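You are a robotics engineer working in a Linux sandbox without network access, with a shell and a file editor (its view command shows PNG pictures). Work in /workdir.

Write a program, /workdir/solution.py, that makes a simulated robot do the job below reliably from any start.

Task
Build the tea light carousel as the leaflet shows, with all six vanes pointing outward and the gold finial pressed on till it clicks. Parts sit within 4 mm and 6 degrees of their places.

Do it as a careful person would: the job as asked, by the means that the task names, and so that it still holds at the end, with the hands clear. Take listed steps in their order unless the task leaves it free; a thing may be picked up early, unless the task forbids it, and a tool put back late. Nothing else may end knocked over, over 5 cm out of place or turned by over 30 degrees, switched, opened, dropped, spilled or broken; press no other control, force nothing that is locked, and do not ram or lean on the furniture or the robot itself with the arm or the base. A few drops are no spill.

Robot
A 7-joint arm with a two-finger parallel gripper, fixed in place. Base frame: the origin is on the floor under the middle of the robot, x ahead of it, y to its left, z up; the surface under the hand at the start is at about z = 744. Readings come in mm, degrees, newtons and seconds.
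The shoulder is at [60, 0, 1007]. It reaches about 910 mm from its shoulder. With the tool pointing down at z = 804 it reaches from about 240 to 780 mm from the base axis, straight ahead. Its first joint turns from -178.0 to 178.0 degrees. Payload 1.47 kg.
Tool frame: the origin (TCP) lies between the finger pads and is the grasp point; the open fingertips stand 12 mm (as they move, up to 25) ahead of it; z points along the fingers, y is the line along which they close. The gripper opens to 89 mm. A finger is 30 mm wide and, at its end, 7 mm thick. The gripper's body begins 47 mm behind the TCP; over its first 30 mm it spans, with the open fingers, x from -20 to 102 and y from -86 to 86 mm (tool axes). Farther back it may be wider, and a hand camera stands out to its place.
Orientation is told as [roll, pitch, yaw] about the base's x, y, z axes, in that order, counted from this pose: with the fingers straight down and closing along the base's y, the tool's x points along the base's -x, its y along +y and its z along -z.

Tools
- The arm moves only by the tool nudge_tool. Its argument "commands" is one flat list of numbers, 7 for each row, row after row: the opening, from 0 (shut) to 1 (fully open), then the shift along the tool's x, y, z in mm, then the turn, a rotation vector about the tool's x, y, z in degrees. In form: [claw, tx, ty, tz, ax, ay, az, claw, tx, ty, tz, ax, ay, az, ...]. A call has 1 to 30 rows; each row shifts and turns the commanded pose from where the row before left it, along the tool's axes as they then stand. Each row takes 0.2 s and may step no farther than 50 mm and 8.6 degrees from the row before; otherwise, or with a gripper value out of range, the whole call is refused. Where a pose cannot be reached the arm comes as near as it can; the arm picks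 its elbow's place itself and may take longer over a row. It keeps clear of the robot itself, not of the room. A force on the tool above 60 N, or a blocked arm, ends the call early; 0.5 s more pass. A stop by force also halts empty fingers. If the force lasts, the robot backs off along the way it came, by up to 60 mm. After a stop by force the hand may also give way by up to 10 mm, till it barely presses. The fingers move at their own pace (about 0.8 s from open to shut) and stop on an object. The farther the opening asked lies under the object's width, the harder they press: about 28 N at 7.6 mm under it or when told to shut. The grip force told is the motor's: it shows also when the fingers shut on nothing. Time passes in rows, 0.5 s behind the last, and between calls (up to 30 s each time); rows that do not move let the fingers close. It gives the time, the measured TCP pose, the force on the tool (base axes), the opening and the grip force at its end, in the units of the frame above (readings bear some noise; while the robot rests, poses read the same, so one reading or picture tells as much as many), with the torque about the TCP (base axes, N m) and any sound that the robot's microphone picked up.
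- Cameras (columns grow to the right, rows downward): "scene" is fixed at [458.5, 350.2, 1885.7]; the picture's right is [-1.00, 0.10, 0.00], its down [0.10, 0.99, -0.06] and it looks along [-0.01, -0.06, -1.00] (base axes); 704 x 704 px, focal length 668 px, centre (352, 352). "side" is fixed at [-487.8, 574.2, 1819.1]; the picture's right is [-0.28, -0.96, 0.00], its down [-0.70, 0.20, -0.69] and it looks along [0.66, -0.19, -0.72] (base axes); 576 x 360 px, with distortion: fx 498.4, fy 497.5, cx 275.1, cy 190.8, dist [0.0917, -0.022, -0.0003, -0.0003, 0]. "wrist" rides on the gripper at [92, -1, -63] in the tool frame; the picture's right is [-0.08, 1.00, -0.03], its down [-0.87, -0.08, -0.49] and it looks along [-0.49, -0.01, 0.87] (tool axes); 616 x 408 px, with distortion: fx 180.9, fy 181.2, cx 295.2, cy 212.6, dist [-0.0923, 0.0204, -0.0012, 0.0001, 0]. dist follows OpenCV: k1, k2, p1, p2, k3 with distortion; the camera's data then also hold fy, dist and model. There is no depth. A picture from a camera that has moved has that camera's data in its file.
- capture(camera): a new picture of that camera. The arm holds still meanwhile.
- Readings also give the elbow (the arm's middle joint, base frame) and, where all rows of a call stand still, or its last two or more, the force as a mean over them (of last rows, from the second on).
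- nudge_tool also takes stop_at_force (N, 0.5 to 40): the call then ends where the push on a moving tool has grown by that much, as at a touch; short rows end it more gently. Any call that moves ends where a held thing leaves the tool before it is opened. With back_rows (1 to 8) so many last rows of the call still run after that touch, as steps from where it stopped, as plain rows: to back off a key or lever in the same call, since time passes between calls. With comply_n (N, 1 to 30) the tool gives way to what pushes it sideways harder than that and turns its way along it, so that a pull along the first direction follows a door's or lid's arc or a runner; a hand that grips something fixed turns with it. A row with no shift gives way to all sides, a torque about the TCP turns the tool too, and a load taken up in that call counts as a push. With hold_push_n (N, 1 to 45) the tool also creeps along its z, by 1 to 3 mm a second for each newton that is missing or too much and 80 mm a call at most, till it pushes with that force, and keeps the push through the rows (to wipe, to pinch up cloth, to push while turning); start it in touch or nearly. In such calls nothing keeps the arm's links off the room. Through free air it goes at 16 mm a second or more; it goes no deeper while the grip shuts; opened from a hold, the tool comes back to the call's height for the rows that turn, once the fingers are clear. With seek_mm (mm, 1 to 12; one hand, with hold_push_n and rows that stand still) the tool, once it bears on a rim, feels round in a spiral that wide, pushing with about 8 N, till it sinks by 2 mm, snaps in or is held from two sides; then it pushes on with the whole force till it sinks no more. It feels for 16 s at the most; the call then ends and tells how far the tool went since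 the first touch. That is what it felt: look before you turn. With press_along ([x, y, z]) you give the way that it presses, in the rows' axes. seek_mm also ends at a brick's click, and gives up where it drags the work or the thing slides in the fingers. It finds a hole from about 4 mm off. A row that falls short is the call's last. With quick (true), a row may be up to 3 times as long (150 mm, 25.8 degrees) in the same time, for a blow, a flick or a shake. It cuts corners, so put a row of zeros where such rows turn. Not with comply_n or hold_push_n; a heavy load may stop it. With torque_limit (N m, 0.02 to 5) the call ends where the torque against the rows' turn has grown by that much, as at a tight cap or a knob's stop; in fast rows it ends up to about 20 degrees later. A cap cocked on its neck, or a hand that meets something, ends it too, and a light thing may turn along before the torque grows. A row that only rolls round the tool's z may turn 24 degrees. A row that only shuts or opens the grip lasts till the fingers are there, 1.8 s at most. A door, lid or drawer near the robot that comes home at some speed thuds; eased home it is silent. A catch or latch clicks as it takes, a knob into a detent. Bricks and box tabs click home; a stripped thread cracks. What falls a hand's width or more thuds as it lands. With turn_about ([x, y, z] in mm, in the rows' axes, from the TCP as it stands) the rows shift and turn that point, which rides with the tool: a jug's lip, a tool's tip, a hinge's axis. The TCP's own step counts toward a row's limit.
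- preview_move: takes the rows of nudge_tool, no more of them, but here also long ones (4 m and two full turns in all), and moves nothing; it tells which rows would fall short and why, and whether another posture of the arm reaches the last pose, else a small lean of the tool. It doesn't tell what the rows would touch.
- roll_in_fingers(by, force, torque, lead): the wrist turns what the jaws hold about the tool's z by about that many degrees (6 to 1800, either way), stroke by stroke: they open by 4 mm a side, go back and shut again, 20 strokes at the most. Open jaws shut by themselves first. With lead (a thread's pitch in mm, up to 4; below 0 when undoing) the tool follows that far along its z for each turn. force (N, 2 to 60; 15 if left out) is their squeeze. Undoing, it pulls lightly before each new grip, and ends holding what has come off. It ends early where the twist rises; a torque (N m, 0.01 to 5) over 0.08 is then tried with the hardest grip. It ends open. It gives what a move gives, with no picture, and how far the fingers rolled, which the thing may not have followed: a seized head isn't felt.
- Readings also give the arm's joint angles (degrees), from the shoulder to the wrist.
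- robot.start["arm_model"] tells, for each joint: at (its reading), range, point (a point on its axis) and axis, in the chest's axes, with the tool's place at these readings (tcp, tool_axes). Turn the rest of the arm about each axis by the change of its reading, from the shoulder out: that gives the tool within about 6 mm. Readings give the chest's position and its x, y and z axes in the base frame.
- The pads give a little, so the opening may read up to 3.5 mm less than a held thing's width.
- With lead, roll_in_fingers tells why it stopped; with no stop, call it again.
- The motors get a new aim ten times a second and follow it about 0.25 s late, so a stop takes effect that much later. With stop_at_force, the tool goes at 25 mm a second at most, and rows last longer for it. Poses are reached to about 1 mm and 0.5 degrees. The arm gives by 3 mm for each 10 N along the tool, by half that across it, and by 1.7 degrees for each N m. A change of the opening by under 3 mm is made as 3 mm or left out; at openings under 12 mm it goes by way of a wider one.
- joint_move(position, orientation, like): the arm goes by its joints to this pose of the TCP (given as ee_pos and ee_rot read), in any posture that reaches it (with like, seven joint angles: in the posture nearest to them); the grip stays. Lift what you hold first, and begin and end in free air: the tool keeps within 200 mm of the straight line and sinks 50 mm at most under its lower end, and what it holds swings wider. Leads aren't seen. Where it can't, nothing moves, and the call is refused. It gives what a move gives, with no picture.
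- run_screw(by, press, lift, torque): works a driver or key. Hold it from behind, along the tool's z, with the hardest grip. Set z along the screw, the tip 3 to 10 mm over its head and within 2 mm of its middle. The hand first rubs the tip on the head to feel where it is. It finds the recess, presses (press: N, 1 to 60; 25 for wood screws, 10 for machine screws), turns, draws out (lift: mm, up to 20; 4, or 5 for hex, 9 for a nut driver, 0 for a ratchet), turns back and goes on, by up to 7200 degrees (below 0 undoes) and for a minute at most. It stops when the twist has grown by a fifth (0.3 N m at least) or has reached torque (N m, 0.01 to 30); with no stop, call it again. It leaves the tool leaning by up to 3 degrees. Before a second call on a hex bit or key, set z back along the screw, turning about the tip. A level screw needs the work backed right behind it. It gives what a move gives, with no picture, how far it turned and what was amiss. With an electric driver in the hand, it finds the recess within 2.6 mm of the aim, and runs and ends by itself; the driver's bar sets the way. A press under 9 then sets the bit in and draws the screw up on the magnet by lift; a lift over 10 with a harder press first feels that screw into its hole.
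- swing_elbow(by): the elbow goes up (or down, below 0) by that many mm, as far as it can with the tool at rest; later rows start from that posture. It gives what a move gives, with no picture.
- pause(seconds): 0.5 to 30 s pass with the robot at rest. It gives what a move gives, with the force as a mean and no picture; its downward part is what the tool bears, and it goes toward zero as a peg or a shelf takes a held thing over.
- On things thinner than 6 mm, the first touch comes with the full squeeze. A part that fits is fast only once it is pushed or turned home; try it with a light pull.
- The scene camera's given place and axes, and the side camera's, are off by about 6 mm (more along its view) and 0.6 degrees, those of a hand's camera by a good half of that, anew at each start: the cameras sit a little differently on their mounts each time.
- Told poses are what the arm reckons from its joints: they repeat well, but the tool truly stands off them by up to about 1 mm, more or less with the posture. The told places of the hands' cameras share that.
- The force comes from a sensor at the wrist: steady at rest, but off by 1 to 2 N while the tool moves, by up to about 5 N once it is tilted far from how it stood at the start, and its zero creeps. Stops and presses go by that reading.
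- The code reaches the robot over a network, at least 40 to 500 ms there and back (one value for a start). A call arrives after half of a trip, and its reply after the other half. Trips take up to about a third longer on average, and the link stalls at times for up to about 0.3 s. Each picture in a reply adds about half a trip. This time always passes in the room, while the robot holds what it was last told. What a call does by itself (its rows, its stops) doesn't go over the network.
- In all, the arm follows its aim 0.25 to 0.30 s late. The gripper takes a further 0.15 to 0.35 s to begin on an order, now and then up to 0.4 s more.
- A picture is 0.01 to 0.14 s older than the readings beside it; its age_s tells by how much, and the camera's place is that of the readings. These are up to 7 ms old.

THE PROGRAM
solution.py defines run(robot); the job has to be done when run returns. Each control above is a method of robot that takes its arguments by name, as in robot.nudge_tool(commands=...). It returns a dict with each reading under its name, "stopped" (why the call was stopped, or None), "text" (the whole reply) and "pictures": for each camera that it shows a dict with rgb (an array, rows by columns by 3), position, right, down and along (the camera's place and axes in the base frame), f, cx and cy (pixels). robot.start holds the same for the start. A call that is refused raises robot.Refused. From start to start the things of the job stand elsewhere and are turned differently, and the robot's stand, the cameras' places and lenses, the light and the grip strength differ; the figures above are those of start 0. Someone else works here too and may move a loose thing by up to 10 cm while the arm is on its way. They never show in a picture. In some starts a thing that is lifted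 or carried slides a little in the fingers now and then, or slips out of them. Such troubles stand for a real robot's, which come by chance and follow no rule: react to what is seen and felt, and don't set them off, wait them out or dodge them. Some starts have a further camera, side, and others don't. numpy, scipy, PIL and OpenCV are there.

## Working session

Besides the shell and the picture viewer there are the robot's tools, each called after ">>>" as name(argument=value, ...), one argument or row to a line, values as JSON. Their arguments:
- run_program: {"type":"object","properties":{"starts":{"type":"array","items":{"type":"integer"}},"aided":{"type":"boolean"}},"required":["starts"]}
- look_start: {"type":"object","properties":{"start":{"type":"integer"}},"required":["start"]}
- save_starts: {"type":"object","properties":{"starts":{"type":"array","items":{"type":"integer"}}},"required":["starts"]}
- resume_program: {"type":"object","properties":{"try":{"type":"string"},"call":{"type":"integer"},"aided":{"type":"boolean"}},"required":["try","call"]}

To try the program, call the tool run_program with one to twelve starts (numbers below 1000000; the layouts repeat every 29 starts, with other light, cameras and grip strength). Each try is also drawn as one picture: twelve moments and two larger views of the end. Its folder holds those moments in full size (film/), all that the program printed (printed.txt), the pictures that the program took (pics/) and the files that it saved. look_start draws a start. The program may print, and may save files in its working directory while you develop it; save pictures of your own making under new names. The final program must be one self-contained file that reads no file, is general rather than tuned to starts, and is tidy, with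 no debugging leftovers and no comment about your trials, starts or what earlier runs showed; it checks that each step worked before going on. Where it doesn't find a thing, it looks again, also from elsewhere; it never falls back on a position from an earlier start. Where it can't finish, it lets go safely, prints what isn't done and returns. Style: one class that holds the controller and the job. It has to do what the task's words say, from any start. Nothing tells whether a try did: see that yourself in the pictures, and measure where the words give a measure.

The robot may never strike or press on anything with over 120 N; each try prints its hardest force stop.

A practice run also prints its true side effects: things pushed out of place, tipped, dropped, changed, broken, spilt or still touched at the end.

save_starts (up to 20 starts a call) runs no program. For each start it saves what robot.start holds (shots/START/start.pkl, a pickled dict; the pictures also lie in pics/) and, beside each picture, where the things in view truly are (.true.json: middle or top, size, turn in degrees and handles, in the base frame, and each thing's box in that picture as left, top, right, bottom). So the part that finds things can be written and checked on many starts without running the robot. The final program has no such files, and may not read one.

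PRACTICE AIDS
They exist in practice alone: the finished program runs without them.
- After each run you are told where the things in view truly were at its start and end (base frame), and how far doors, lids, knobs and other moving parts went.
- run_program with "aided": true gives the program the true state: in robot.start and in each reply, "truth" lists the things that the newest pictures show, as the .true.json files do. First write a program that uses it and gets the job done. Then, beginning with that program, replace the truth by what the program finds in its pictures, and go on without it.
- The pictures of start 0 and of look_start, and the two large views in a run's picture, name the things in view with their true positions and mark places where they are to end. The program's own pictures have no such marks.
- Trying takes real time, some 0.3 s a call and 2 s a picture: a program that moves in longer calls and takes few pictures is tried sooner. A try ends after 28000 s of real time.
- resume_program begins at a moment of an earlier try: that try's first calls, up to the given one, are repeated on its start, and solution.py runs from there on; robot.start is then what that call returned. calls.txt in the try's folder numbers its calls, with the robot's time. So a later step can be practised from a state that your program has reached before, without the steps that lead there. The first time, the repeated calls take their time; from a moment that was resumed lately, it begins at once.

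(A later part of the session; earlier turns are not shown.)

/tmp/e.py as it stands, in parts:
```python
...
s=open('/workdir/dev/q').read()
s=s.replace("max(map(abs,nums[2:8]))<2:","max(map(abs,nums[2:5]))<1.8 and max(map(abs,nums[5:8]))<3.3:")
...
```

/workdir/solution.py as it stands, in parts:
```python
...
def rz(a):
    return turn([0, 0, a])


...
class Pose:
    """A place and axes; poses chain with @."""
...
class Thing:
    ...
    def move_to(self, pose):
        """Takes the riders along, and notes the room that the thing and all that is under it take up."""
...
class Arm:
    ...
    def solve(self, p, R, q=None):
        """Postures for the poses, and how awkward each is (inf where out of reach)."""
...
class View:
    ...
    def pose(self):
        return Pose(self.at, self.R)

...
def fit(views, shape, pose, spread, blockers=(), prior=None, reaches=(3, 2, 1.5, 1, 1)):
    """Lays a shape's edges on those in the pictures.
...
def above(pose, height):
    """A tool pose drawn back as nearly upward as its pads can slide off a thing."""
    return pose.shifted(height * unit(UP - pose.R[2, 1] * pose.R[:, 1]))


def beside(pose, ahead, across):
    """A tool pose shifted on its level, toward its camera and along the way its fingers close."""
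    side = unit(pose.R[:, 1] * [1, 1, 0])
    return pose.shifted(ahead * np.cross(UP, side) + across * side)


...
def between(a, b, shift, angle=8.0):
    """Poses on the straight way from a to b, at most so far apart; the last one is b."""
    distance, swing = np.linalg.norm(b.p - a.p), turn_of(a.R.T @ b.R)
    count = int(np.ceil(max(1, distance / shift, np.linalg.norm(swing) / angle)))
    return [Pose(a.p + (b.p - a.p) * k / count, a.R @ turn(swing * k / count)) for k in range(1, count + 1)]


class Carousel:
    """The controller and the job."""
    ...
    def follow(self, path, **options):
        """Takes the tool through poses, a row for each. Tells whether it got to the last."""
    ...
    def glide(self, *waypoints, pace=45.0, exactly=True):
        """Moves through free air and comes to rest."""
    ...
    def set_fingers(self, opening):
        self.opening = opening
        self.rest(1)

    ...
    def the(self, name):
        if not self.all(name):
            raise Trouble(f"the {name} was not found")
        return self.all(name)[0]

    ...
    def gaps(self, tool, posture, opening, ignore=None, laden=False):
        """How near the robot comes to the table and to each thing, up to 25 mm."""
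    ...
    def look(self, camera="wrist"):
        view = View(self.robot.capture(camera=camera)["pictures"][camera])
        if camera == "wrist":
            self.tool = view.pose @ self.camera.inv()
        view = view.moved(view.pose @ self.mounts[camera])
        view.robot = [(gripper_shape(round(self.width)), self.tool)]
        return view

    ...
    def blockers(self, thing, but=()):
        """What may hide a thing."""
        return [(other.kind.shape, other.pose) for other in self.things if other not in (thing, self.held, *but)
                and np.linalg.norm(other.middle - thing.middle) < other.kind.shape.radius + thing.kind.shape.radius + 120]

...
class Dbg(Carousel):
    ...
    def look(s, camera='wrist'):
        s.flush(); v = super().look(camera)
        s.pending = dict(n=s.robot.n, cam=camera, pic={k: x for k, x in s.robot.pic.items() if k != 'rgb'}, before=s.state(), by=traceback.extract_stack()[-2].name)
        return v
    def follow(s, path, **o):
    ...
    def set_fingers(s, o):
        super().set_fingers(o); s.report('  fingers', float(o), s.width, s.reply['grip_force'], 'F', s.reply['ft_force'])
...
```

```bash
cd /workdir && wc dev/job3.py && head -c 29000 dev/job3.py
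```

```text
  456  2610 24237 dev/job3.py

    # ---- Planning ----

    @cached_property
    def grasps_of_vanes(self):
        return vane_grasps(self.kinds["vane"].shape)

    def grasps(self, name, pose):
        return self.grasps_of_vanes if name == "vane" else round_grasps(name, self.scale, pose.R[2, 2])

    def seat_pose(self, name, slot):
        seat = STEPS[name]
        turned = Pose(R=rz(360 * slot / self.kinds[name].count))
        return self.the(seat.bearer).pose @ turned @ Pose(self.scale * np.array([seat.orbit, 0, seat.height]))

    def free_slots(self, name):
        return sorted(set(range(self.kinds[name].count)) - {thing.slot for thing in self.all(name)})

    @staticmethod
    def spins(name, grasp):
        """The grasp, turned about the part's axis in all the ways that come to the same."""
        return [grasp._replace(pose=Pose(R=rz(a)) @ grasp.pose) for a in range(0, 360, 15 if name in ROUND else 360)]

    def plan_placing(self, name, grasp, least=1.0):
        """The cost, slot and tool pose of the best way to seat a part held by that grasp.

        Far slots go first, while there is room, and no peg of the turntable is left on the far side."""
        ways, options = [], []
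        for slot, spun in product(self.free_slots(name), self.spins(name, grasp)):
            seat = self.seat_pose(name, slot)
            pose, outward = seat.raised(grasp.short) @ spun.pose, unit(seat.p - self.arm.shoulder)
            cost = -(seat.p - self.the(STEPS[name].bearer).pose.p) @ (outward * [1, 1, 0]) / 10
            if name == "turntable":
                cost = (wrap(azimuth_of((pose @ grasp.pose.inv()).R[:, 0]) - azimuth_of(outward) - 45, 90) / 12) ** 2
            ways.append((slot, pose))
            options.append((pose, grasp.width + RELEASE, cost))
        cost, index = self.choose(options, lift=STEPS[name].depth * self.scale + 40, least=least)
        return (cost, *ways[index]) if index is not None else (cost, None, None)

    def plan_picking(self, thing, for_seating=True):
        """The cost and the grasp of the best way to pick a thing up, so that it can also be seated if asked."""
        grasps = [grasp for grasp in self.grasps(thing.name, thing.pose) if grasp.firm or not for_seating]
        ways = [(number, spun) for number, grasp in enumerate(grasps) for spun in self.spins(thing.name, grasp)]
        poses = [thing.pose @ grasp.pose for _, grasp in ways]
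        costs = [grasp.cost + apart(pose, self.tool)[1] / 300 for pose, (_, grasp) in zip(poses, ways)]

        @lru_cache(maxsize=None)
        def placing(number):
            return self.plan_placing(thing.name, grasps[number])[0] if for_seating else 0

        cost, index = self.choose([(pose, grasp.opening, cost) for pose, (_, grasp), cost in zip(poses, ways, costs)],
                                  thing, further=lambda index: placing(ways[index][0]))
        return cost, None if index is None else ways[index][1]

    # ---- Handling ----

    def approach(self, thing, for_seating):
        """Brings the open fingers over a thing and looks at it from two places.

        Gives the grasp (None if there is none), whether it allows seating, and the pictures."""
        views = []
        while True:
            for direct in (True, False) if for_seating else (False,):
                grasp = self.plan_picking(thing, direct)[1]
                if grasp:
                    break
            if grasp:
                over, self.opening = above(thing.pose @ grasp.pose, 65), grasp.opening
                distance, angle = apart(over, self.tool)
            if views and (not grasp or distance < 20 and angle < 8):
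                return grasp, direct, views
            if len(views) > 2:
                self.travel(over)
                return grasp, direct, views
            if not grasp:
                over = self.viewpoint(thing.middle, 190, azimuth_of(thing.middle - self.arm.shoulder), -25)
                if not over:
                    raise Trouble(f"the {thing.name} cannot be reached")
            if not views:
                views.append(self.look_from_beside(over))
            self.travel(over)
            views.append(self.look())
            if not self.recognise(thing, views):
                self.miss(thing)
            self.check_neighbours(thing, views[-1])

    def grip(self, thing, grasp, views):
        """Comes down on a thing, looks once more and shuts the fingers on it."""
        self.glide(above(thing.pose @ grasp.pose, 65), above(thing.pose @ grasp.pose, 20), pace=15)
        views, tilt = views[-2:] + [self.look()], {"vane": 2.5, "spindle": 0.7}.get(thing.name, 0.1)
        result = fit(views, thing.kind.shape, thing.pose, [2, 2, 0.8, tilt, tilt, 2], self.blockers(thing))
        if result.supports[-1] < 0.2:
            self.miss(thing)
        thing.move_to(result.pose)
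        pose = thing.pose @ grasp.pose
        if not self.feel((above(pose, 16), 4), (above(pose, 4), 4), (pose, 1.5)):
            if apart(pose, self.tool)[0] > 3.5:
                raise Trouble(f"the fingers met something on their way to the {thing.name}")
        for opening in grasp.width + GENTLY if thing.name == "tea light" else [0]:
            self.set_fingers(opening)
            if opening < grasp.width and self.reply["grip_force"] > 1.2:
                break
        if not max(-7, -0.5 * grasp.width) < self.width - grasp.width < 3.5 or self.reply["grip_force"] < 1.2:
            self.set_fingers(grasp.opening)
            raise Trouble(f"the fingers missed the {thing.name}")

    def pick(self, thing, grasp, views):
        self.grip(thing, grasp, views)
        self.held, self.grasp, self.in_hand, self.hold = thing, grasp, self.tool.inv() @ thing.pose, None
        if thing.name == "vane" and 8 < self.width < 2.1 * STEM_HALF * self.scale:
            self.in_hand = squared(self.in_hand)
        self.look_at_hold()
        if thing.name == "spindle" and thing.pose.R[2, 2] > 0.9:
            self.feel((self.aim.shifted((SPINDLE_FOOT + 3) * thing.pose.R[:, 2]), 4), force=15)
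        self.glide(self.aim.raised(45), pace=6)

    def let_go(self, opening, rise):
        self.held = None
        self.set_fingers(opening)
        self.glide(above(self.aim, 15), above(self.aim, rise), pace=12)

    def carrying(self, target, like):
        """The tool pose that brings the held part to a target; a round part stays turned as in the pose like."""
        if self.held.name in ROUND:
            R = target.R.T @ like.R @ self.in_hand.R
            target = target @ Pose(R=rz(azimuth_of([R[0, 0] + R[1, 1], R[1, 0] - R[0, 1]])))
        return target @ self.in_hand.inv()

    def place(self):
        """Seats the held part and checks that it sits there."""
        thing, seat = self.held, STEPS[self.held.name]
        bearer, depth = self.the(seat.bearer), seat.depth * self.scale
        held_as = self.grasp._replace(pose=self.in_hand.inv(), short=self.grasp.short + 1)
        _, slot, planned = self.plan_placing(thing.name, held_as, least=0.1)
        if planned is None:
            raise Trouble(f"there is no room to seat the {thing.name} as it is held")

        def over(height, aside=(0, 0)):
            return beside(self.carrying(self.seat_pose(thing.name, slot) @ Pose(height * UP), planned), *aside)

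        self.travel(over(depth + 40))
        for asides in SEARCH:
            views = []
            for pose in list(self.lookouts(bearer, over(depth + 40))):
                self.glide(over(depth + 40), pose, pace=25)
                views.append(self.look_at_hold())
            self.measure_bearer(bearer, views)
            self.glide(over(depth + 40), pace=25)
            if not self.feel((over(depth + 7), 5), force=6):
                raise Trouble(f"the {thing.name} met something over its seat")
            self.measure_bearer(bearer, views + [self.look_at_hold()])
            if any(self.insert(partial(over, aside=aside), depth) for aside in asides):
                break
        else:
            raise Trouble(f"the {thing.name} did not go in")
        seated, left = over(0) @ self.in_hand, (self.tool.p - over(0).p)[2]
        self.let_go(self.grasp.width + RELEASE, depth + 40)
        self.check_seat(thing, seated, left)

    def insert(self, over, depth):
        """Lowers the held part by feel, slowly at the mouth and at the bottom. Tells whether it went in."""
        def left():
            return (self.tool.p - over(0).p)[2]

        end = self.grasp.short or -2
        legs = [(over(depth + 3), 2), (over(max(depth - 5, end)), 1.2)]
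        if depth > end + 15:
            legs.append((over(end + 6), 5))
        if not self.feel(*legs, (over(end), 1.5)) and end + 4.5 < left() < depth - 2:
            self.feel((over(end), 1.5), force=9)
        enough = 3 if self.held.name == "vane" else max(0.62 * depth, min(depth - 10, 25), self.grasp.short + 2)
        if left() < enough:
            return True
        self.glide(self.aim.raised(3), over(depth + 4), pace=8)
        return False

    def check_seat(self, thing, seated, left):
        """Looks whether a part that was let go so far above its seat now sits there; if not, it stays a loose one."""
        bearer = self.the(STEPS[thing.name].bearer)
        thing.move_to(seated.raised(max(left, 0)))
        views = [self.look(), self.look_from_beside(self.aim)]
        if bearer.name in ("turntable", "hub"):
            bearer.riders.append(thing)
            try:
                self.measure_bearer(bearer, views)
            finally:
                bearer.riders.remove(thing)
            seats = [self.seat_pose(thing.name, slot) for slot in self.free_slots(thing.name)]
            seated = min(seats, key=lambda seat: apart(seat, thing.pose)[0])
        fits = [fit(views, thing.kind.shape, seated.raised(height), [1.5, 1.5, 1.5, 4, 4, 4], self.blockers(thing))
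                for height in np.arange(0, max(left, 0) + 4, 3)]
        result = best((each.support - 0.01 * (each.pose.p - seated.p)[2], each) for each in fits)[1]
        thing.move_to(result.pose)
        self.report("  seat", result.support, (seated.inv() @ result.pose).p, turn_of(seated.R.T @ result.pose.R))  #D
        if result.support > 0.3:
            self.count_as_built(thing)

    def slot_under(self, thing):
        """The free slot that a part is in line with, the seat's pose and the part's height over it."""
        for slot in self.free_slots(thing.name):
            seat = self.seat_pose(thing.name, slot)
            if thing.name in ROUND:
                seat = seat @ Pose(R=rz(azimuth_of(seat.R.T @ thing.pose.R[:, 0])))
            off, tilt = seat.inv()(thing.pose.p), apart(seat, thing.pose)[1]
            if np.hypot(*off[:2]) < 4 and off[2] > -4 and tilt < 12:
                return slot, seat, off[2] + 0.3 * tilt * (thing.name == "tea light")
        return None, None, np.inf

    def count_as_built(self, thing):
        """Counts a part as built in if it sits in a free slot. Tells whether it does."""
        slot, seat, height = self.slot_under(thing)
        if height < (0.75 * STEPS["finial"].depth if thing.name == "finial" else 3.4):
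            thing.move_to(seat)
            thing.bearer, thing.slot = self.the(STEPS[thing.name].bearer), slot
            thing.bearer.riders.append(thing)
        return thing.bearer is not None

    def push_home(self, thing, grasp, views):
        """Grips a part that sticks part way in its seat and pushes it down; a pull might take its bearer along."""
        seat = self.slot_under(thing)[1]
        self.grip(thing, grasp, views)
        self.feel((self.aim.raised((seat.p - thing.pose.p)[2] - 2), 1.2), force=10)
        self.let_go(grasp.width + RELEASE, 60)
        self.check_seat(thing, seat, (thing.pose.p - seat.p)[2])

    def room_around(self, thing, points):
        """How far points are from the table's edge and from all other things, up to 100 mm."""
        gaps = [other.distance(points, np.zeros(len(points)), 100) for other in self.things if other is not thing]
        return min(self.inside_table(points.mean(0)) - 20, *gaps)

    def free_spots(self):
        """Some roomy places on the table, in easy reach."""
        scored = []
        for azimuth, distance in product(range(-110, 111, 4), range(340, 601, 30)):
            spot = (self.arm.shoulder + distance * toward(azimuth)) * [1, 1, 0] + self.level * UP
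            room = self.room_around(self.held, spot[None])
            if room > 40:
                scored.append((abs(distance - 480) / 6 + np.linalg.norm(spot - self.tool.p) / 25 - room, spot))
        spots = []
        for _, spot in sorted(scored, key=lambda each: each[0]):
            if all(np.linalg.norm(spot - other) > 60 for other in spots):
                spots.append(spot)
        return spots[:6]

    @staticmethod
    def ways_to_put_down(kind):
        """How a part may be let go over the table and how it then lies; those that leave it upright come first.

        A part that the hand cannot turn far enough is let go aslant, so that it tips the rest of the way."""
        rests = [rest for rest in kind.rests if kind.grounded(rest).p[2] > rest.p[2] - 3]
        aslant = {"vane": product([0], (35, 42, 50, 58, 66, 72), [-30]), "spindle": product([0], (80, 70, 60, 50), [0])}
        ways = [(rest, rest) for rest in rests]
        for height, pitch, roll in product(range(0, 71, 14), (30, 54), [0]) if kind.name in DISCS else aslant.get(kind.name, ()):
            ways.append((kind.grounded(resting(0, pitch, roll)).raised(height), rests[0]))
        return sorted(ways, key=lambda way: -round(way[1].R[2, 2]))

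    def put_down(self):
        """Lays the held part on a free spot, turned so that it is easy to pick up again."""
        thing, kind, opening = self.held, self.held.kind, min(self.grasp.width + 34, FULL_OPENING)
        ways = self.ways_to_put_down(kind)
        outline = kind.centred(ways[-1][1])(kind.shape.edges[::7, 0])
        places = [Pose(spot, rz(yaw)) for spot in self.free_spots() for yaw in range(0, 360, 15)]
        places = [place for place in places if self.room_around(thing, place(outline)) > 15]

        def tool_poses(rest, grasp):
            upright = min(self.spins(thing.name, grasp), key=lambda spun: (rest @ spun.pose).R[2, 2])
            return [(place @ kind.centred(rest) @ upright.pose).raised(2) for place in places]

        for offered, rest in ways if places else ():
            easiest = min(self.grasps(thing.name, rest), key=lambda grasp: grasp.cost + 12 * tool_poses(rest, grasp)[0].R[2, 2])
            later, poses = tool_poses(rest, easiest), tool_poses(offered, self.grasp._replace(pose=self.in_hand.inv()))
            costs = self.arm.solve([pose.p for pose in later], [pose.R for pose in later])[1] + np.arange(len(later)) / 100
            index = self.choose([(pose, opening, cost) for pose, cost in zip(poses, costs)],
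                                further=lambda index: min(self.choose([(later[index], easiest.opening, 0)])[0], 30))[1]
            if index is not None:
                break
        else:
            raise Trouble(f"there is no room to put the {thing.name} down")
        self.travel(poses[index].raised(65))
        self.feel((poses[index].raised(8), 5), (poses[index].raised(-2), 1.5), force=3)
        thing.move_to(places[index] @ kind.centred(rest))
        self.let_go(opening, 65)

    def push_clear(self, thing):
        """Pushes a part that cannot be gripped where it lies into easier reach, with the shut fingertips."""
        points, ways, options = thing.pose(thing.kind.shape.edges[::3, 0]), [], []
        for heading in range(0, 360, 15):
            way, floor = toward(heading), max(points[:, 2].min(), self.level)
            rooms = [min(self.room_around(thing, points + by * way), 45) for by in (15, 30, 50, 70)]
            reach = np.hypot(*(thing.middle + 70 * way - self.arm.shoulder)[:2])
            cost = abs(reach - 480) / 8 - rooms[-1] / 4 - min(*rooms, 4)
            rear = ((points - thing.middle) @ way)[np.abs((points - thing.middle) @ toward(heading + 90)) < 15].min()
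            for turned, lean, back in product(range(0, 360, 45), (0, -15, -30, -45), (12, 25, 45)) if min(rooms) > -12 else ():
                tip = Pose([*(thing.middle + (rear - back) * way)[:2], floor + 4 - lean / 4], hand(heading + turned, lean))
                ways.append((60 + back) * way)
                options.append((tip @ Pose(-tip_ahead(0) * UP), 0, cost - lean / 15))

        def on_the_way(index):
            return max(self.choose([(options[index][0].shifted(share * ways[index]), 0, 0)], thing)[0] for share in (0.3, 0.65, 1))

        index = self.choose(options, further=on_the_way)[1] if options else None
        if index is None:
            raise Trouble(f"the {thing.name} cannot be reached")
        start, self.opening = options[index][0], 0
        self.travel(start.raised(65))
        if self.feel((start.raised(20), 5), (start, 2.5)):
            self.feel((start.shifted(ways[index]), 3), force=8)
        self.glide(self.aim.shifted(-8 * unit(ways[index])), self.aim.raised(65), pace=12, exactly=False)
        self.things.remove(thing)
        self.survey([thing.name])

    def press_finial(self):
        """Presses the finial's ball with the shut fingertips, harder and harder, until it clicks."""
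        finial = self.the("finial")
        ball = finial.pose([0, 0, (FINIAL_TOP - BALL_RADIUS) * self.scale])
        outward = azimuth_of(ball - self.arm.shoulder)
        options = []
        for turned, lean in product(range(0, 360, 15), (0, 8, -8)):
            pose = Pose(ball, hand(outward + turned, lean)) @ Pose(-(tip_ahead(0) + BALL_RADIUS * self.scale) * UP)
            options.append((pose, 0, abs(wrap(turned, 180)) / 20 + abs(lean) / 4 + apart(pose, self.tool)[1] / 200))
        index = self.choose(options, finial)[1]
        if index is None:
            raise Trouble("the finial cannot be reached")
        pose, self.opening = options[index][0], 0
        self.travel(pose.raised(35))
        if self.feel((pose.raised(5), 5), (pose.raised(-6), 1.2), force=3):
            raise Trouble("the finial is not on the hub")
        for force in (10, 18, 26, 34, 40, 45):
            if not self.clicked:
                self.follow([self.aim] * 6, hold_push_n=force, press_along=(-UP @ self.aim.R).tolist())
        self.follow([self.aim.raised(by) for by in (10, 20, 30, 45, 45, 45)])
        self.aim = self.tool
        if not self.clicked:
            raise Trouble("the finial did not click")

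    def turn_needed(self, name, point):
        """The least turn of a part's bearer that brings a free slot round toward a point."""
        axis = self.the(STEPS[name].bearer).pose.p
        return min((wrap(azimuth_of(point - axis) - azimuth_of(self.seat_pose(name, slot).p - axis))
                    for slot in self.free_slots(name)), key=abs)

    def turn_bearer(self, name, angle):
        """Turns the turntable by a tree or the hub by a vane, by 50 degrees at most."""
        bearer = self.the(STEPS[name].bearer)
        rider = min((thing for thing in bearer.riders if thing.name == name), key=self.reach_to)
        grasp, _, views = self.approach(rider, False)
        if not grasp:
            raise Trouble(f"the {bearer.name} cannot be turned")
        self.grip(rider, grasp, views)
        hold = bearer.pose.inv() @ self.aim
        self.follow([bearer.pose @ Pose(R=rz(a)) @ hold for a in np.linspace(0, np.clip(angle, -50, 50), 20)], stop_at_force=8)
        bearer.move_to(self.aim @ hold.inv())
        self.let_go(grasp.width + RELEASE, 65)

    # ---- The job ----

    def reach_to(self, thing):
        return np.linalg.norm(thing.middle - self.arm.shoulder)

    def off_base(self, thing):
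        base = self.the("base")
        return np.hypot(*(thing.middle - base.middle)[:2]) - base.kind.shape.radius

    def within_reach(self, name):
        """Whether a free slot can be reached with one of the usual grasps."""
        grasps = sorted((grasp for grasp in self.grasps(name, Pose()) if grasp.firm), key=lambda grasp: grasp.cost)
        return any(np.isfinite(self.plan_placing(name, grasp)[0]) for grasp in grasps[:20])

    def build_in(self, name):
        """Brings one part of that name nearer to its place. One on or next to the carousel goes first."""
        if self.held:
            return self.place() if self.grasp.firm else self.put_down()
        if len(self.all(name)) < self.kinds[name].count and self.failures < 2 or not self.loose(name):
            raise Trouble(f"a {name} was not found")
        loose = sorted(self.loose(name), key=lambda thing: (min(self.off_base(thing), 70), self.reach_to(thing)))
        astray = self.off_base(loose[0]) < 0
        can_turn = name in ("tree", "vane") and len(loose) < len(self.all(name))
        if can_turn and not astray and not self.within_reach(name):
            return self.turn_bearer(name, self.turn_needed(name, self.arm.shoulder))
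        thing = loose[0 if astray else max(self.failures - 1, 0) % len(loose)]
        grasp, direct, views = self.approach(thing, True)
        if self.count_as_built(thing):
            return None
        if not grasp:
            under_vanes = can_turn and name == "vane" and self.off_base(thing) < 60
            angle = self.turn_needed(name, thing.pose.p) if under_vanes else 0
            return self.turn_bearer(name, angle) if abs(angle) > 12 else self.push_clear(thing)
        if name != "tea light" and self.slot_under(thing)[2] < STEPS[name].depth * self.scale - 2:
            return self.push_home(thing, grasp, views)
        self.pick(thing, grasp, views)
        return self.place() if direct else self.put_down()

    def next_part(self):
        return next(filter(self.free_slots, STEPS), None)

    def next_step(self):
        """The words for the first step that is not done, and its action."""
        if not self.calibrated:
            return "finding the base", self.prepare
        if not self.free_slots("finial") and not self.clicked:
            return "pressing the finial on", self.press_finial
        name = self.next_part()
        return name and (f"{name} ({len(self.free_slots(name))} to go)", partial(self.build_in, name))

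    def prepare(self):
        self.things = []
        self.survey(TALL)
        self.check_tall_things()
        self.calibrate()
        self.things = self.all("base")
        self.survey(self.kinds)
        self.check_tall_things()
        self.calibrated = True

    def check_tall_things(self):
        """The arm does not come down before it knows what stands in its way, unless that cannot be found at all."""
        for name in TALL if self.failures < 4 else ():
            self.the(name)

    def recover(self):
        """Draws the hand back, puts down what it holds and looks at the table afresh."""
        with suppress(*TROUBLES):
            self.feel((above(self.aim, 50), 5), force=12)
        if self.held:
            with suppress(*TROUBLES):
                self.put_down()
        if self.calibrated and not self.held:
            with suppress(*TROUBLES):
                self.survey([self.next_part() or "base"])

    def withdraw(self):
        """Lowers what is still held till it touches, lets go and parks the arm."""
        if self.held:
            with suppress(*TROUBLES):
                self.feel((self.aim.raised(self.level - self.aim.p[2]), 3), force=3)
                self.let_go(self.grasp.opening, 65)
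        for pose in self.parking_places():
            with suppress(*TROUBLES):
                return self.travel(pose)

    def run(self):
        tries, failures = Counter(), Counter()
        while step := self.next_step():
            words, action = step
            tries[words] += 1
            self.failures = failures[words]
            if tries[words] > TRIES:
                print(f"Not done: {words} and the steps after it.")
                break
            try:
                action()
            except TROUBLES as trouble:
                print(f"{words}: {trouble}.")
                self.failures = failures[words] = failures[words] + 1
                self.recover()
        self.withdraw()
```

```bash
cd /workdir && grep -v '^\s*$' runs/031_start33/printed.txt | grep -v fingers | cut -c1-200 | head -60; cat dev/dbg.py; cat dev/x; cat dev/mk.py
```

```text
4 6s survey {}
8 20s   sight 0.65 [591.96 290.97 738.42] [-0.56 -0.01 -4.56]
11 25s   sight 0.74 [598.04 293.37 743.1 ] [-0.51 -0.34 -4.72]
13 28s   sight 0.78 [600.51 297.39 738.75] [ 0.09 -0.35 -4.67]
15 31s   sight 0.69 [595.9 297.8 743.4] [ 0.93 -0.23 -4.58]
17 34s   sight 0.69 [593.03 304.72 743.  ] [ 0.25  0.2  -4.55]
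19 37s   sight 0.68 [590.69 304.33 736.79] [-0.01  0.36 -4.6 ]
21 40s   sight 0.74 [589.62 298.3  740.29] [-0.32  0.47 -4.6 ]
24 46s calibrated 0.998 730.87 [594.5  297.12 730.87] -4.64 [-1.24 -1.12  3.28 -0.28  0.11  0.12] [  2.48  -2.16 -17.63  -0.     0.     0.01]
25 46s survey {}
25 46s ===== tea light
25 46s   plan True -2.77 az -45 z [ 0.  0. -1.] gc 0.0 cpu 0.8
30 61s   recognise tea light {} True 0.69 [302. 267. 731.] [3.63 0.27 0.02] 1.0
30 61s   plan True -2.84 az -46 z [-0.  0. -1.] gc 0.0 cpu 0.8
RESULT 0 [302. 267. 731.] 146 low -1.8/0.1; light -1.0/0.0; roll BREAK at 0 [[-2.2, 0.0]] -2.2
110 165s ===== tea light
110 165s   plan True -1.02 az 14 z [ 0.  0. -1.] gc 0.0 cpu 0.8
115 171s   recognise tea light {} True 0.74 [372. 223. 733.] [0.16 1.15 2.63] 1.0
115 171s   plan True -1.4 az 13 z [-0.01 -0.02 -1.  ] gc 0.0 cpu 0.8
  ! 160 stopped in row 1: the held thing left the tool [] [0.1, 0.0, 0.5]
RESULT 1 [372. 223. 733.] 146 light -1.0/0.0; roll BREAK at 0 [[-2.7, 0.1]] -2.7
163 238s ===== tea light
163 238s   plan True 7.37 az 90 z [ 0. -0. -1.] gc 0.0 cpu 0.9
170 251s   recognise tea light {} True 0.74 [708.  21. 734.] [-0.63  4.67  2.9 ] 1.0
170 251s   plan True 7.05 az 85 z [-0.   -0.02 -1.  ] gc 0.0 cpu 1.0
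RESULT 2 [708.  21. 734.] 146 roll -1.0/2.2; six -2.9/7.0; low BREAK at 0 [[-2.7, 0.0]] -2.7
240 344s ===== tea light
240 344s   plan True 8.05 az -15 z [ 0.17 -0.05 -0.98] gc 0.2 cpu 0.7
245 350s   recognise tea light {} True 0.73 [ 781. -103.  733.] [-0.09  3.51  2.46] 1.0
245 350s   plan True 7.7 az -16 z [ 0.16 -0.05 -0.99] gc 0.2 cpu 0.7
RESULT 3 [ 781. -103.  733.] 146 six -2.9/7.3; full BREAK at 0 [[-11.8, 18.4]] -13.9
284 405s ===== spindle
Traceback (most recent call last):
  File "solution.py", line 2108, in run
    try: j.run()
         ~~~~~^^
  File "solution.py", line 1958, in run
    action()
    ~~~~~~^^
  File "solution.py", line 2081, in build_in
    if name == UPTO: raise SystemExit
                     ^^^^^^^^^^^^^^^^
SystemExit
END spindle (1 to go) cpu 32 real 271
import pickle, time, os, traceback
np.set_printoptions(suppress=True, precision=2, linewidth=200)
TROUBLES = (Trouble,); UPTO = None; TRIES = 8; SKIP = (); DROPS = {}; NEAR = (40, 160); CHANCE = {}; LATE = 0.2; FLIP = {}; FUSE = {}
def P(p): return None if p is None else (p.p, p.R)
def U(p): return None if p is None else Pose(*p)
class Counting:
    def __init__(s, r): s.r, s.n, s.start, s.Refused = r, 0, r.start, r.Refused; s.fuse = None; s.width = 0
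    def __getattr__(s, name):
        def f(**k):
            cut = False
            if name == 'nudge_tool' and s.fuse is not None:
                rows = np.reshape(k['commands'], (-1, 7)); mv = np.cumsum(np.abs(rows[:, 1:]).max(1) > 0.01)
                if mv[-1] > s.fuse:
                    i = int(np.argmax(mv > s.fuse)); rows = np.vstack([rows[:i + 2], rows[[0] * 6] * [1, 0, 0, 0, 0, 0, 0]]); rows[i:i + 4, 0] = min(1, (s.width + 9) / 88.8)
                    rows = rows[:30]; k = dict(commands=rows.ravel().tolist()); s.fuse = None; cut = True
                else: s.fuse -= mv[-1]
            try:
                d = getattr(s.r, name)(**k); s.width = d.get('gripper_width', s.width)
                if cut: d['stopped'] = 'SIMDROP z %.0f' % (d['ee_pos'][2] - 744)
            except s.Refused as e: print('  REFUSED', s.n, name, str(e)[:200]); raise
            s.n += 1
            if name == 'joint_move' and np.abs(np.array(k['position']) - d['ee_pos']).max() > 3: print('  JM', s.n, np.array(k['position']), np.array(k['orientation']), np.array(k['like']), d['text'][:400].replace('\n', ' | '))
            if name == 'capture': s.pic = d['pictures'][k['camera']]
            else:
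                snd = [l for l in d['text'].split('\n') if 'sound' in l or 'heard' in l or 'click' in l]
                if d['stopped'] or snd: print('  !', s.n, (d['stopped'] or '').replace('the force on the tool changed by as much as was asked', 'touch').split('; the commanded')[0], snd, d['ft_force'])
            return d
        return f
class Dbg(Carousel):
    log = []
    def report(s, *a): print(s.robot.n, '%.0fs' % s.reply['time'], *[round(float(x), 3 if abs(x - 0.96) < 0.05 else 2) if isinstance(x, float) else x for x in a])
    def state(s):
        T = s.things
        return dict(scale=s.scale, level=s.level, table=s.table, mounts={k: P(v) for k, v in s.mounts.items()}, camera=P(s.camera), aim=P(s.aim), opening=s.opening,
            things=[(t.name, P(t.pose), t.seen_close, T.index(t.bearer) if t.bearer else None, t.slot) for t in T], in_hand=P(s.in_hand), held=T.index(s.held) if s.held else None,
            grasp=s.grasp and (P(s.grasp[0]), *s.grasp[1:]), tool=P(s.tool), width=s.width, joints=s.joints)
    def restore(s, d):
        s.scale, s.level, s.table, s.opening = d['scale'], d['level'], d['table'], d['opening']
        s.mounts = {k: U(v) for k, v in d['mounts'].items()}; s.camera, s.aim, s.in_hand = U(d['camera']), U(d['aim']), U(d['in_hand'])
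        s.kinds = make_kinds(s.scale); s.things = [Thing(s.kinds[n], U(p)) for n, p, *_ in d['things']]
        for t, (_, _, c, b, sl) in zip(s.things, d['things']):
            t.seen_close, t.slot = c, sl
            if b is not None: t.bearer = s.things[b]; t.bearer.riders.append(t)
        s.held = None if d['held'] is None else s.things[d['held']]
        s.grasp = d['grasp'] and Grasp(U(d['grasp'][0]), *d['grasp'][1:])
        s.tool, s.width, s.joints = U(d['tool']), d['width'], d['joints']
    pending = None
    def flush(s):
        if s.pending:
            s.pending['after'] = s.state()
            with open('log.pkl', 'ab') as f: pickle.dump(s.pending, f)
        s.pending = None
    def look(s, camera='wrist'):
        s.flush(); v = super().look(camera)
        s.pending = dict(n=s.robot.n, cam=camera, pic={k: x for k, x in s.robot.pic.items() if k != 'rgb'}, before=s.state(), by=traceback.extract_stack()[-2].name)
        return v
    def follow(s, path, **o):
        s.flush()
        if s.drop and s.held:
            d = [np.hypot(*((p @ s.in_hand)(s.held.kind.shape.middle) - s.the('base').pose.p)[:2]) for p in path]
            if min(d) < s.drop:
                k = int(np.argmax(np.array(d) < s.drop)); s.drop = 0; super().follow(path[:k + 1]); was = s.opening
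                s.opening = s.width + 8; super().follow([s.aim]); s.opening = was; super().follow([s.aim]); s.report('SIMDROP', d[k], s.aim.p[2] - s.level)
                return False
        return super().follow(path, **o)
    drop = 0; placed = Counter()
    def place(s):
        s.placed[s.held.name] += 1
        if s.placed[s.held.name] in DROPS.get(s.held.name, ()): s.drop = np.random.default_rng(int(s.level * 100) + s.robot.n).uniform(*NEAR)
        return super().place()
    rng = None
    def pick(s, t, *a):
        s.rng = s.rng or np.random.default_rng(int(s.level * 1e4)); s.arm_drop = t is not s.flip and s.rng.random() < CHANCE.get(t.name, CHANCE.get('', 0)) / (1 + 4 * s.failures)
        return super().pick(t, *a)
    arm_drop = False
    def let_go(s, *a): s.robot.fuse = None; return super().let_go(*a)
    def insert(s, *a): s.robot.fuse = None; return super().insert(*a)
    def recover(s): s.robot.fuse = None; s.arm_drop = False; return super().recover()
    def turn_bearer(s, *a): s.report('TURN', *a); return super().turn_bearer(*a)
    def lookouts(s, *a):
        if s.drop: s.drop = 1e3
        return super().lookouts(*a)
    def feel(s, *l, **o):
        r = super().feel(*l, **o); s.report('  feel', r, 'off', s.tool.p - l[-1][0].p, 'F', s.reply['ft_force']); return r
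    def set_fingers(s, o):
        super().set_fingers(o); s.report('  fingers', float(o), s.width, s.reply['grip_force'], 'F', s.reply['ft_force'])
    def travel(s, goal):
        super().travel(goal); q = s.arm.solve(goal.p, goal.R)[0][0]
        if np.abs(s.joints - q)[3:].max() > 25: s.report('  travel', s.joints.round(), 'planned', q.round())
    def free_slots(s, name): return [] if name in SKIP else super().free_slots(name)
    def recognise(s, t, v, **k):
        p = t.pose; r = super().recognise(t, v, **k)
        if not k or not r: s.report('  recognise', t.name, k, r, float(s.score), t.pose.p.round(), t.pose.p - p.p, float(t.pose.R[2, 2]))
        return r
    def look_at_hold(s):
        p, h = s.in_hand, s.hold; s.gain = ()
        if s.arm_drop: s.arm_drop = False; s.robot.fuse = int(s.rng.uniform(30, 55) if s.rng.random() < LATE else s.rng.uniform(*FUSE.get(s.held.name, (3, 30))))
        try: return super().look_at_hold()
        finally:
            r = bool(h) and s.hold is not h
            if r or apart(p, s.in_hand)[0] > 0.5 or apart(p, s.in_hand)[1] > 1 or s.gain and s.gain[1] < 0.45: s.report('  inhand', r, s.in_hand.p - p.p, turn_of(s.in_hand.R @ p.R.T), *s.gain)
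    def measure_bearer(s, b, *a, **k):
        p = b.pose
        try: return super().measure_bearer(b, *a, **k)
        finally: s.report('  bearer', b.pose.p - p.p, turn_of(b.pose.R @ p.R.T), 'tilt', b.pose.R[:2, 2] * 57.3, s.gain)
    def plan_picking(s, t, *a, **k):
        t0 = time.process_time(); c, g = (np.inf, None) if t is s.flip and a[0] else super().plan_picking(t, *a, **k)
        R = g and (t.pose @ g.pose).R
        s.report('  plan', *a, float(c), *(('az %.0f' % azimuth_of(R[:, 0]), 'z', R[:, 2], 'gc %.1f' % g.cost) if g else ()), 'cpu %.1f' % (time.process_time() - t0)); return c, g
    def calibrate(s):
        super().calibrate(); s.report('calibrated', s.scale, s.level, s.the('base').pose.p, azimuth_of(s.the('base').pose.R[:, 0]), *[np.r_[m.p, turn_of(m.R)] for m in s.mounts.values()])
    def sight_base(s, *a):
        r = super().sight_base(*a); s.report('  sight', r.support, r.pose.p, turn_of(r.pose.R)); return r
    def build_in(s, name):
        s.report('=====', name)
        if name == UPTO: raise SystemExit
        return super().build_in(name)
    def push_clear(s, t): s.report('DRAG', t.pose.p); return super().push_clear(t)
    def put_down(s):
        s.report('PUTDOWN'); t = s.held; side = t is s.flip and int(s.level * 1000) % 3 == 0
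        if side: s.ways_to_put_down = lambda k: Carousel.ways_to_put_down(k)[-1:]
        try: super().put_down()
        except Trouble as e: print('   pd:', e); raise
        if t is s.flip:
            s.flip = None; s.report('FLIPPED', side); s.__dict__.pop('ways_to_put_down', None); s.things.remove(t); raise Trouble('test')
    flip = None
    def approach(s, t, *a):
        if FLIP.pop(t.name, 0): s.flip = t
        return super().approach(t, *a)
    def which_way_up(s, k, p, v):
        r = super().which_way_up(k, p, v)
        if s.flip: r = r @ resting(2 * k.shape.middle[2], 180)
        elif apart(r, p)[1] > 90: s.report('OTHERWAY', k.name, float(r.R[2, 2]))
        return r
    def count_as_built(s, t):
        r = super().count_as_built(t); by = traceback.extract_stack()[-2].name
        if r != (by == 'check_seat'): s.report('ADOPT', by, r)
        return r
    def survey(s, *a):
        super().survey(*a); s.report('survey', {k.name: k.count - len(s.all(k.name)) for k in s.kinds.values() if k.count != len(s.all(k.name))})
def run(robot):
    pickle.dump(dict(robot.start), open('start.pkl', 'wb')); j = Dbg(Counting(robot)); t0 = time.time()
    try: j.run()
    except (Exception, SystemExit): traceback.print_exc(limit=-3, file=__import__('sys').stdout)
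    j.flush(); print('END', j.next_step() and j.next_step()[0], 'cpu', round(time.process_time()), 'real', round(time.time() - t0)); print(' \n' * 1500)
#!/bin/bash
cd /workdir; export OMP_NUM_THREADS=1
python3 -c "exec(open('/workdir/dev/tl.py').read())
$1"
import sys
def rd(f): return open(f'/workdir/dev/{f}.py').read().rstrip('\n')+'\n'
def prod(): return '\n\n'.join(rd(f) for f in ['head','geom','shapes','kin','view','job1'])+rd('job2')+rd('job3')
if __name__=='__main__':
    if sys.argv[1:]==['final']: text=''.join(l for l in prod().splitlines(True) if not l.endswith('#D\n'))+'\n\ndef run(robot):\n    Carousel(robot).run()\n'
    else: text=prod()+'\n\n'+rd('dbg')+'\n'+'\n'.join(sys.argv[1:])+'\n'
    open('/workdir/solution.py','w').write(text)
```

```bash
cd /workdir && grep -v '^\s*$' runs/031_start33/printed.txt | awk '$1>=116 && $1<=163 || $2>=116 && $2<=163' | cut -c1-120 | head -60; grep -v '^\s*$' runs/031_start33/printed.txt | awk '$1>=276 && $1<=290' | cut -c1-120
```

```text
  ! 160 stopped in row 1: the held thing left the tool [] [0.1, 0.0, 0.5]
163 238s ===== tea light
163 238s   plan True 7.37 az 90 z [ 0. -0. -1.] gc 0.0 cpu 0.9
284 405s ===== spindle
```

```bash
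cd /workdir && sed -n '150,166p' runs/031_start33/calls.txt | cut -c1-250; grep -h "fingers" runs/02[5-7]*/printed.txt | awk '$4>25 && $4<42 {print $4,$5,$6}' | head -80 | paste - - - - - - 
```

```text
150 218.7 s nudge_tool
151 220.4 s nudge_tool
152 221.9 s nudge_tool
153 222.8 s nudge_tool
154 224.3 s nudge_tool
155 225.8 s nudge_tool
156 227.2 s nudge_tool
157 228.1 s nudge_tool
158 229.4 s nudge_tool
159 230.7 s nudge_tool
160 233.3 s nudge_tool
161 234.2 s nudge_tool
162 235.6 s nudge_tool
163 238.1 s nudge_tool
164 241.4 s nudge_tool
165 244.5 s joint_move
166 247.4 s nudge_tool
35.28 37.2 3.8	35.28 36.8 5.5	35.28 36.8 3.6	35.28 36.4 3.3	35.28 36.4 2.1	35.28 36.4 2.0
35.28 36.4 2.5	35.28 36.4 2.6	35.28 36.4 2.7	32.7 34.8 5.6	32.7 35.2 6.4	32.7 35.2 6.5
32.7 34.8 3.9	32.7 35.2 5.8	32.7 35.2 5.2	32.7 35.2 6.0	32.7 34.8 5.5	32.7 35.2 6.3
32.7 34.8 4.6	33.21 34.8 3.4	33.21 34.8 5.4	33.21 35.2 4.2	33.21 34.8 4.0	34.7 36.8 3.7
34.7 36.8 4.4	34.7 36.4 3.6	34.7 36.8 4.9	34.64 36.7 3.4	34.64 36.7 5.7	34.64 36.7 4.1
34.64 36.4 2.5	34.64 36.7 3.5	34.64 36.7 4.6	34.64 36.4 4.5	34.64 36.4 2.8	34.64 36.4 3.2
34.64 36.4 2.3	34.88 36.7 2.9	34.88 37.2 4.4	34.88 37.2 4.0	35.26 37.2 3.8	35.26 36.8 4.2
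35.26 36.8 3.8	35.26 36.8 2.6	35.26 37.9 1.7	35.26 36.8 2.8	35.26 35.6 0.0	35.26 35.6 0.0
35.26 35.6 0.0	35.26 35.6 0.1	35.26 35.6 0.0	35.26 35.6 0.0	35.26 35.6 0.0	32.68 35.2 5.6
32.68 35.2 6.5	40.08 39.5 0.0	32.68 35.2 5.2	40.08 39.5 0.1	32.68 35.2 5.7	32.68 35.2 5.9
40.08 39.5 0.1	32.68 35.2 5.5	40.08 39.5 0.0	29.06 28.8 0.0	33.21 35.2 4.5	33.21 35.2 5.4
40.61 40.8 0.0	33.21 34.8 5.6	40.61 40.4 0.0	33.21 35.2 3.9	33.21 34.8 4.4	40.61 40.4 0.1
33.21 35.2 4.1	40.61 40.8 0.0	29.43 30.0 0.0	34.74 36.8 4.0	34.74 36.4 3.5	34.74 36.4 2.2
34.74 36.4 2.5	34.74 36.8 3.0				
```

```bash
cd /workdir && cat > /tmp/ex.py <<'EOF'
UPTO='spindle'
OPT=[('A',[1,-2.4]),('B',[1,-6]),('C',[12,-6]),('D',[1,-4])]
def _pick(s,t,g,views):
    s.k=getattr(s,'k',-1)+1;W=g.width;rng=np.random.default_rng(int(s.level*1000)+s.k)
    name,(pre,fin)=OPT[(s.k+int(s.level*1000))%4]
    s.glide(above(t.pose@g.pose,65),above(t.pose@g.pose,20),pace=15)
    t.move_to(fit(views[-2:]+[s.look()],t.kind.shape,t.pose,[2,2,.8,.1,.1,2],s.blockers(t)).pose)
    at=lambda a:Pose(t.pose.p,rz(a))@Pose(R=t.pose.R)@g.pose
    def ok(a):
        p=at(a);q,aw=s.arm.solve(p.p,p.R,s.joints)
        return np.isfinite(aw[0]) and s.gaps(p,q[0],W+12,t)[1:].min()>3
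    lim=[]
    for sg in (-1,1):
        a=0
        while abs(a)<100 and ok(a+sg*5): a+=sg*5
        lim.append(a)
    s.glide(at(0),pace=4);a=0;d=1;got=[];res='ok'
    for cycle in range(60):
        s.opening=W+12;path=[s.aim]+between(s.aim,beside(at(a),*rng.normal(0,.35,2)),10);path+=path[-1:]
        s.follow(path)
        if pre<12: Carousel.set_fingers(s,W+pre)
        t0=s.reply['time'];Carousel.set_fingers(s,W+fin)
        got.append((s.width-W,s.reply['grip_force'],s.reply['time']-t0))
        if s.reply['stopped'] or got[-1][1]>14 or got[-1][0]>1.5 or got[-1][0]<fin-0.7 or cycle>3 and got[-1][2]>np.median(got,0)[2]+0.9: res='BREAK %s'%np.round(got[-1],1);break
        if not lim[0]<=a+d*22.5<=lim[1]: d=-d
        a=np.clip(a+d*22.5+rng.uniform(-7,7),*lim)
    print('RESULT',name,t.pose.p[:2].round(),lim,'n',cycle+1,np.median(got,0).round(1),res)
    Carousel.set_fingers(s,W+12);s.glide(above(s.aim,65),pace=10);t.bearer=s.the('base');t.slot=s.k
def _place(s): pass
Dbg.pick=_pick;Dbg.place=_place
EOF
python3 dev/mk.py "$(cat /tmp/ex.py)" && python3 -c "import ast;ast.parse(open('solution.py').read())"
```

```text
(no output)
```

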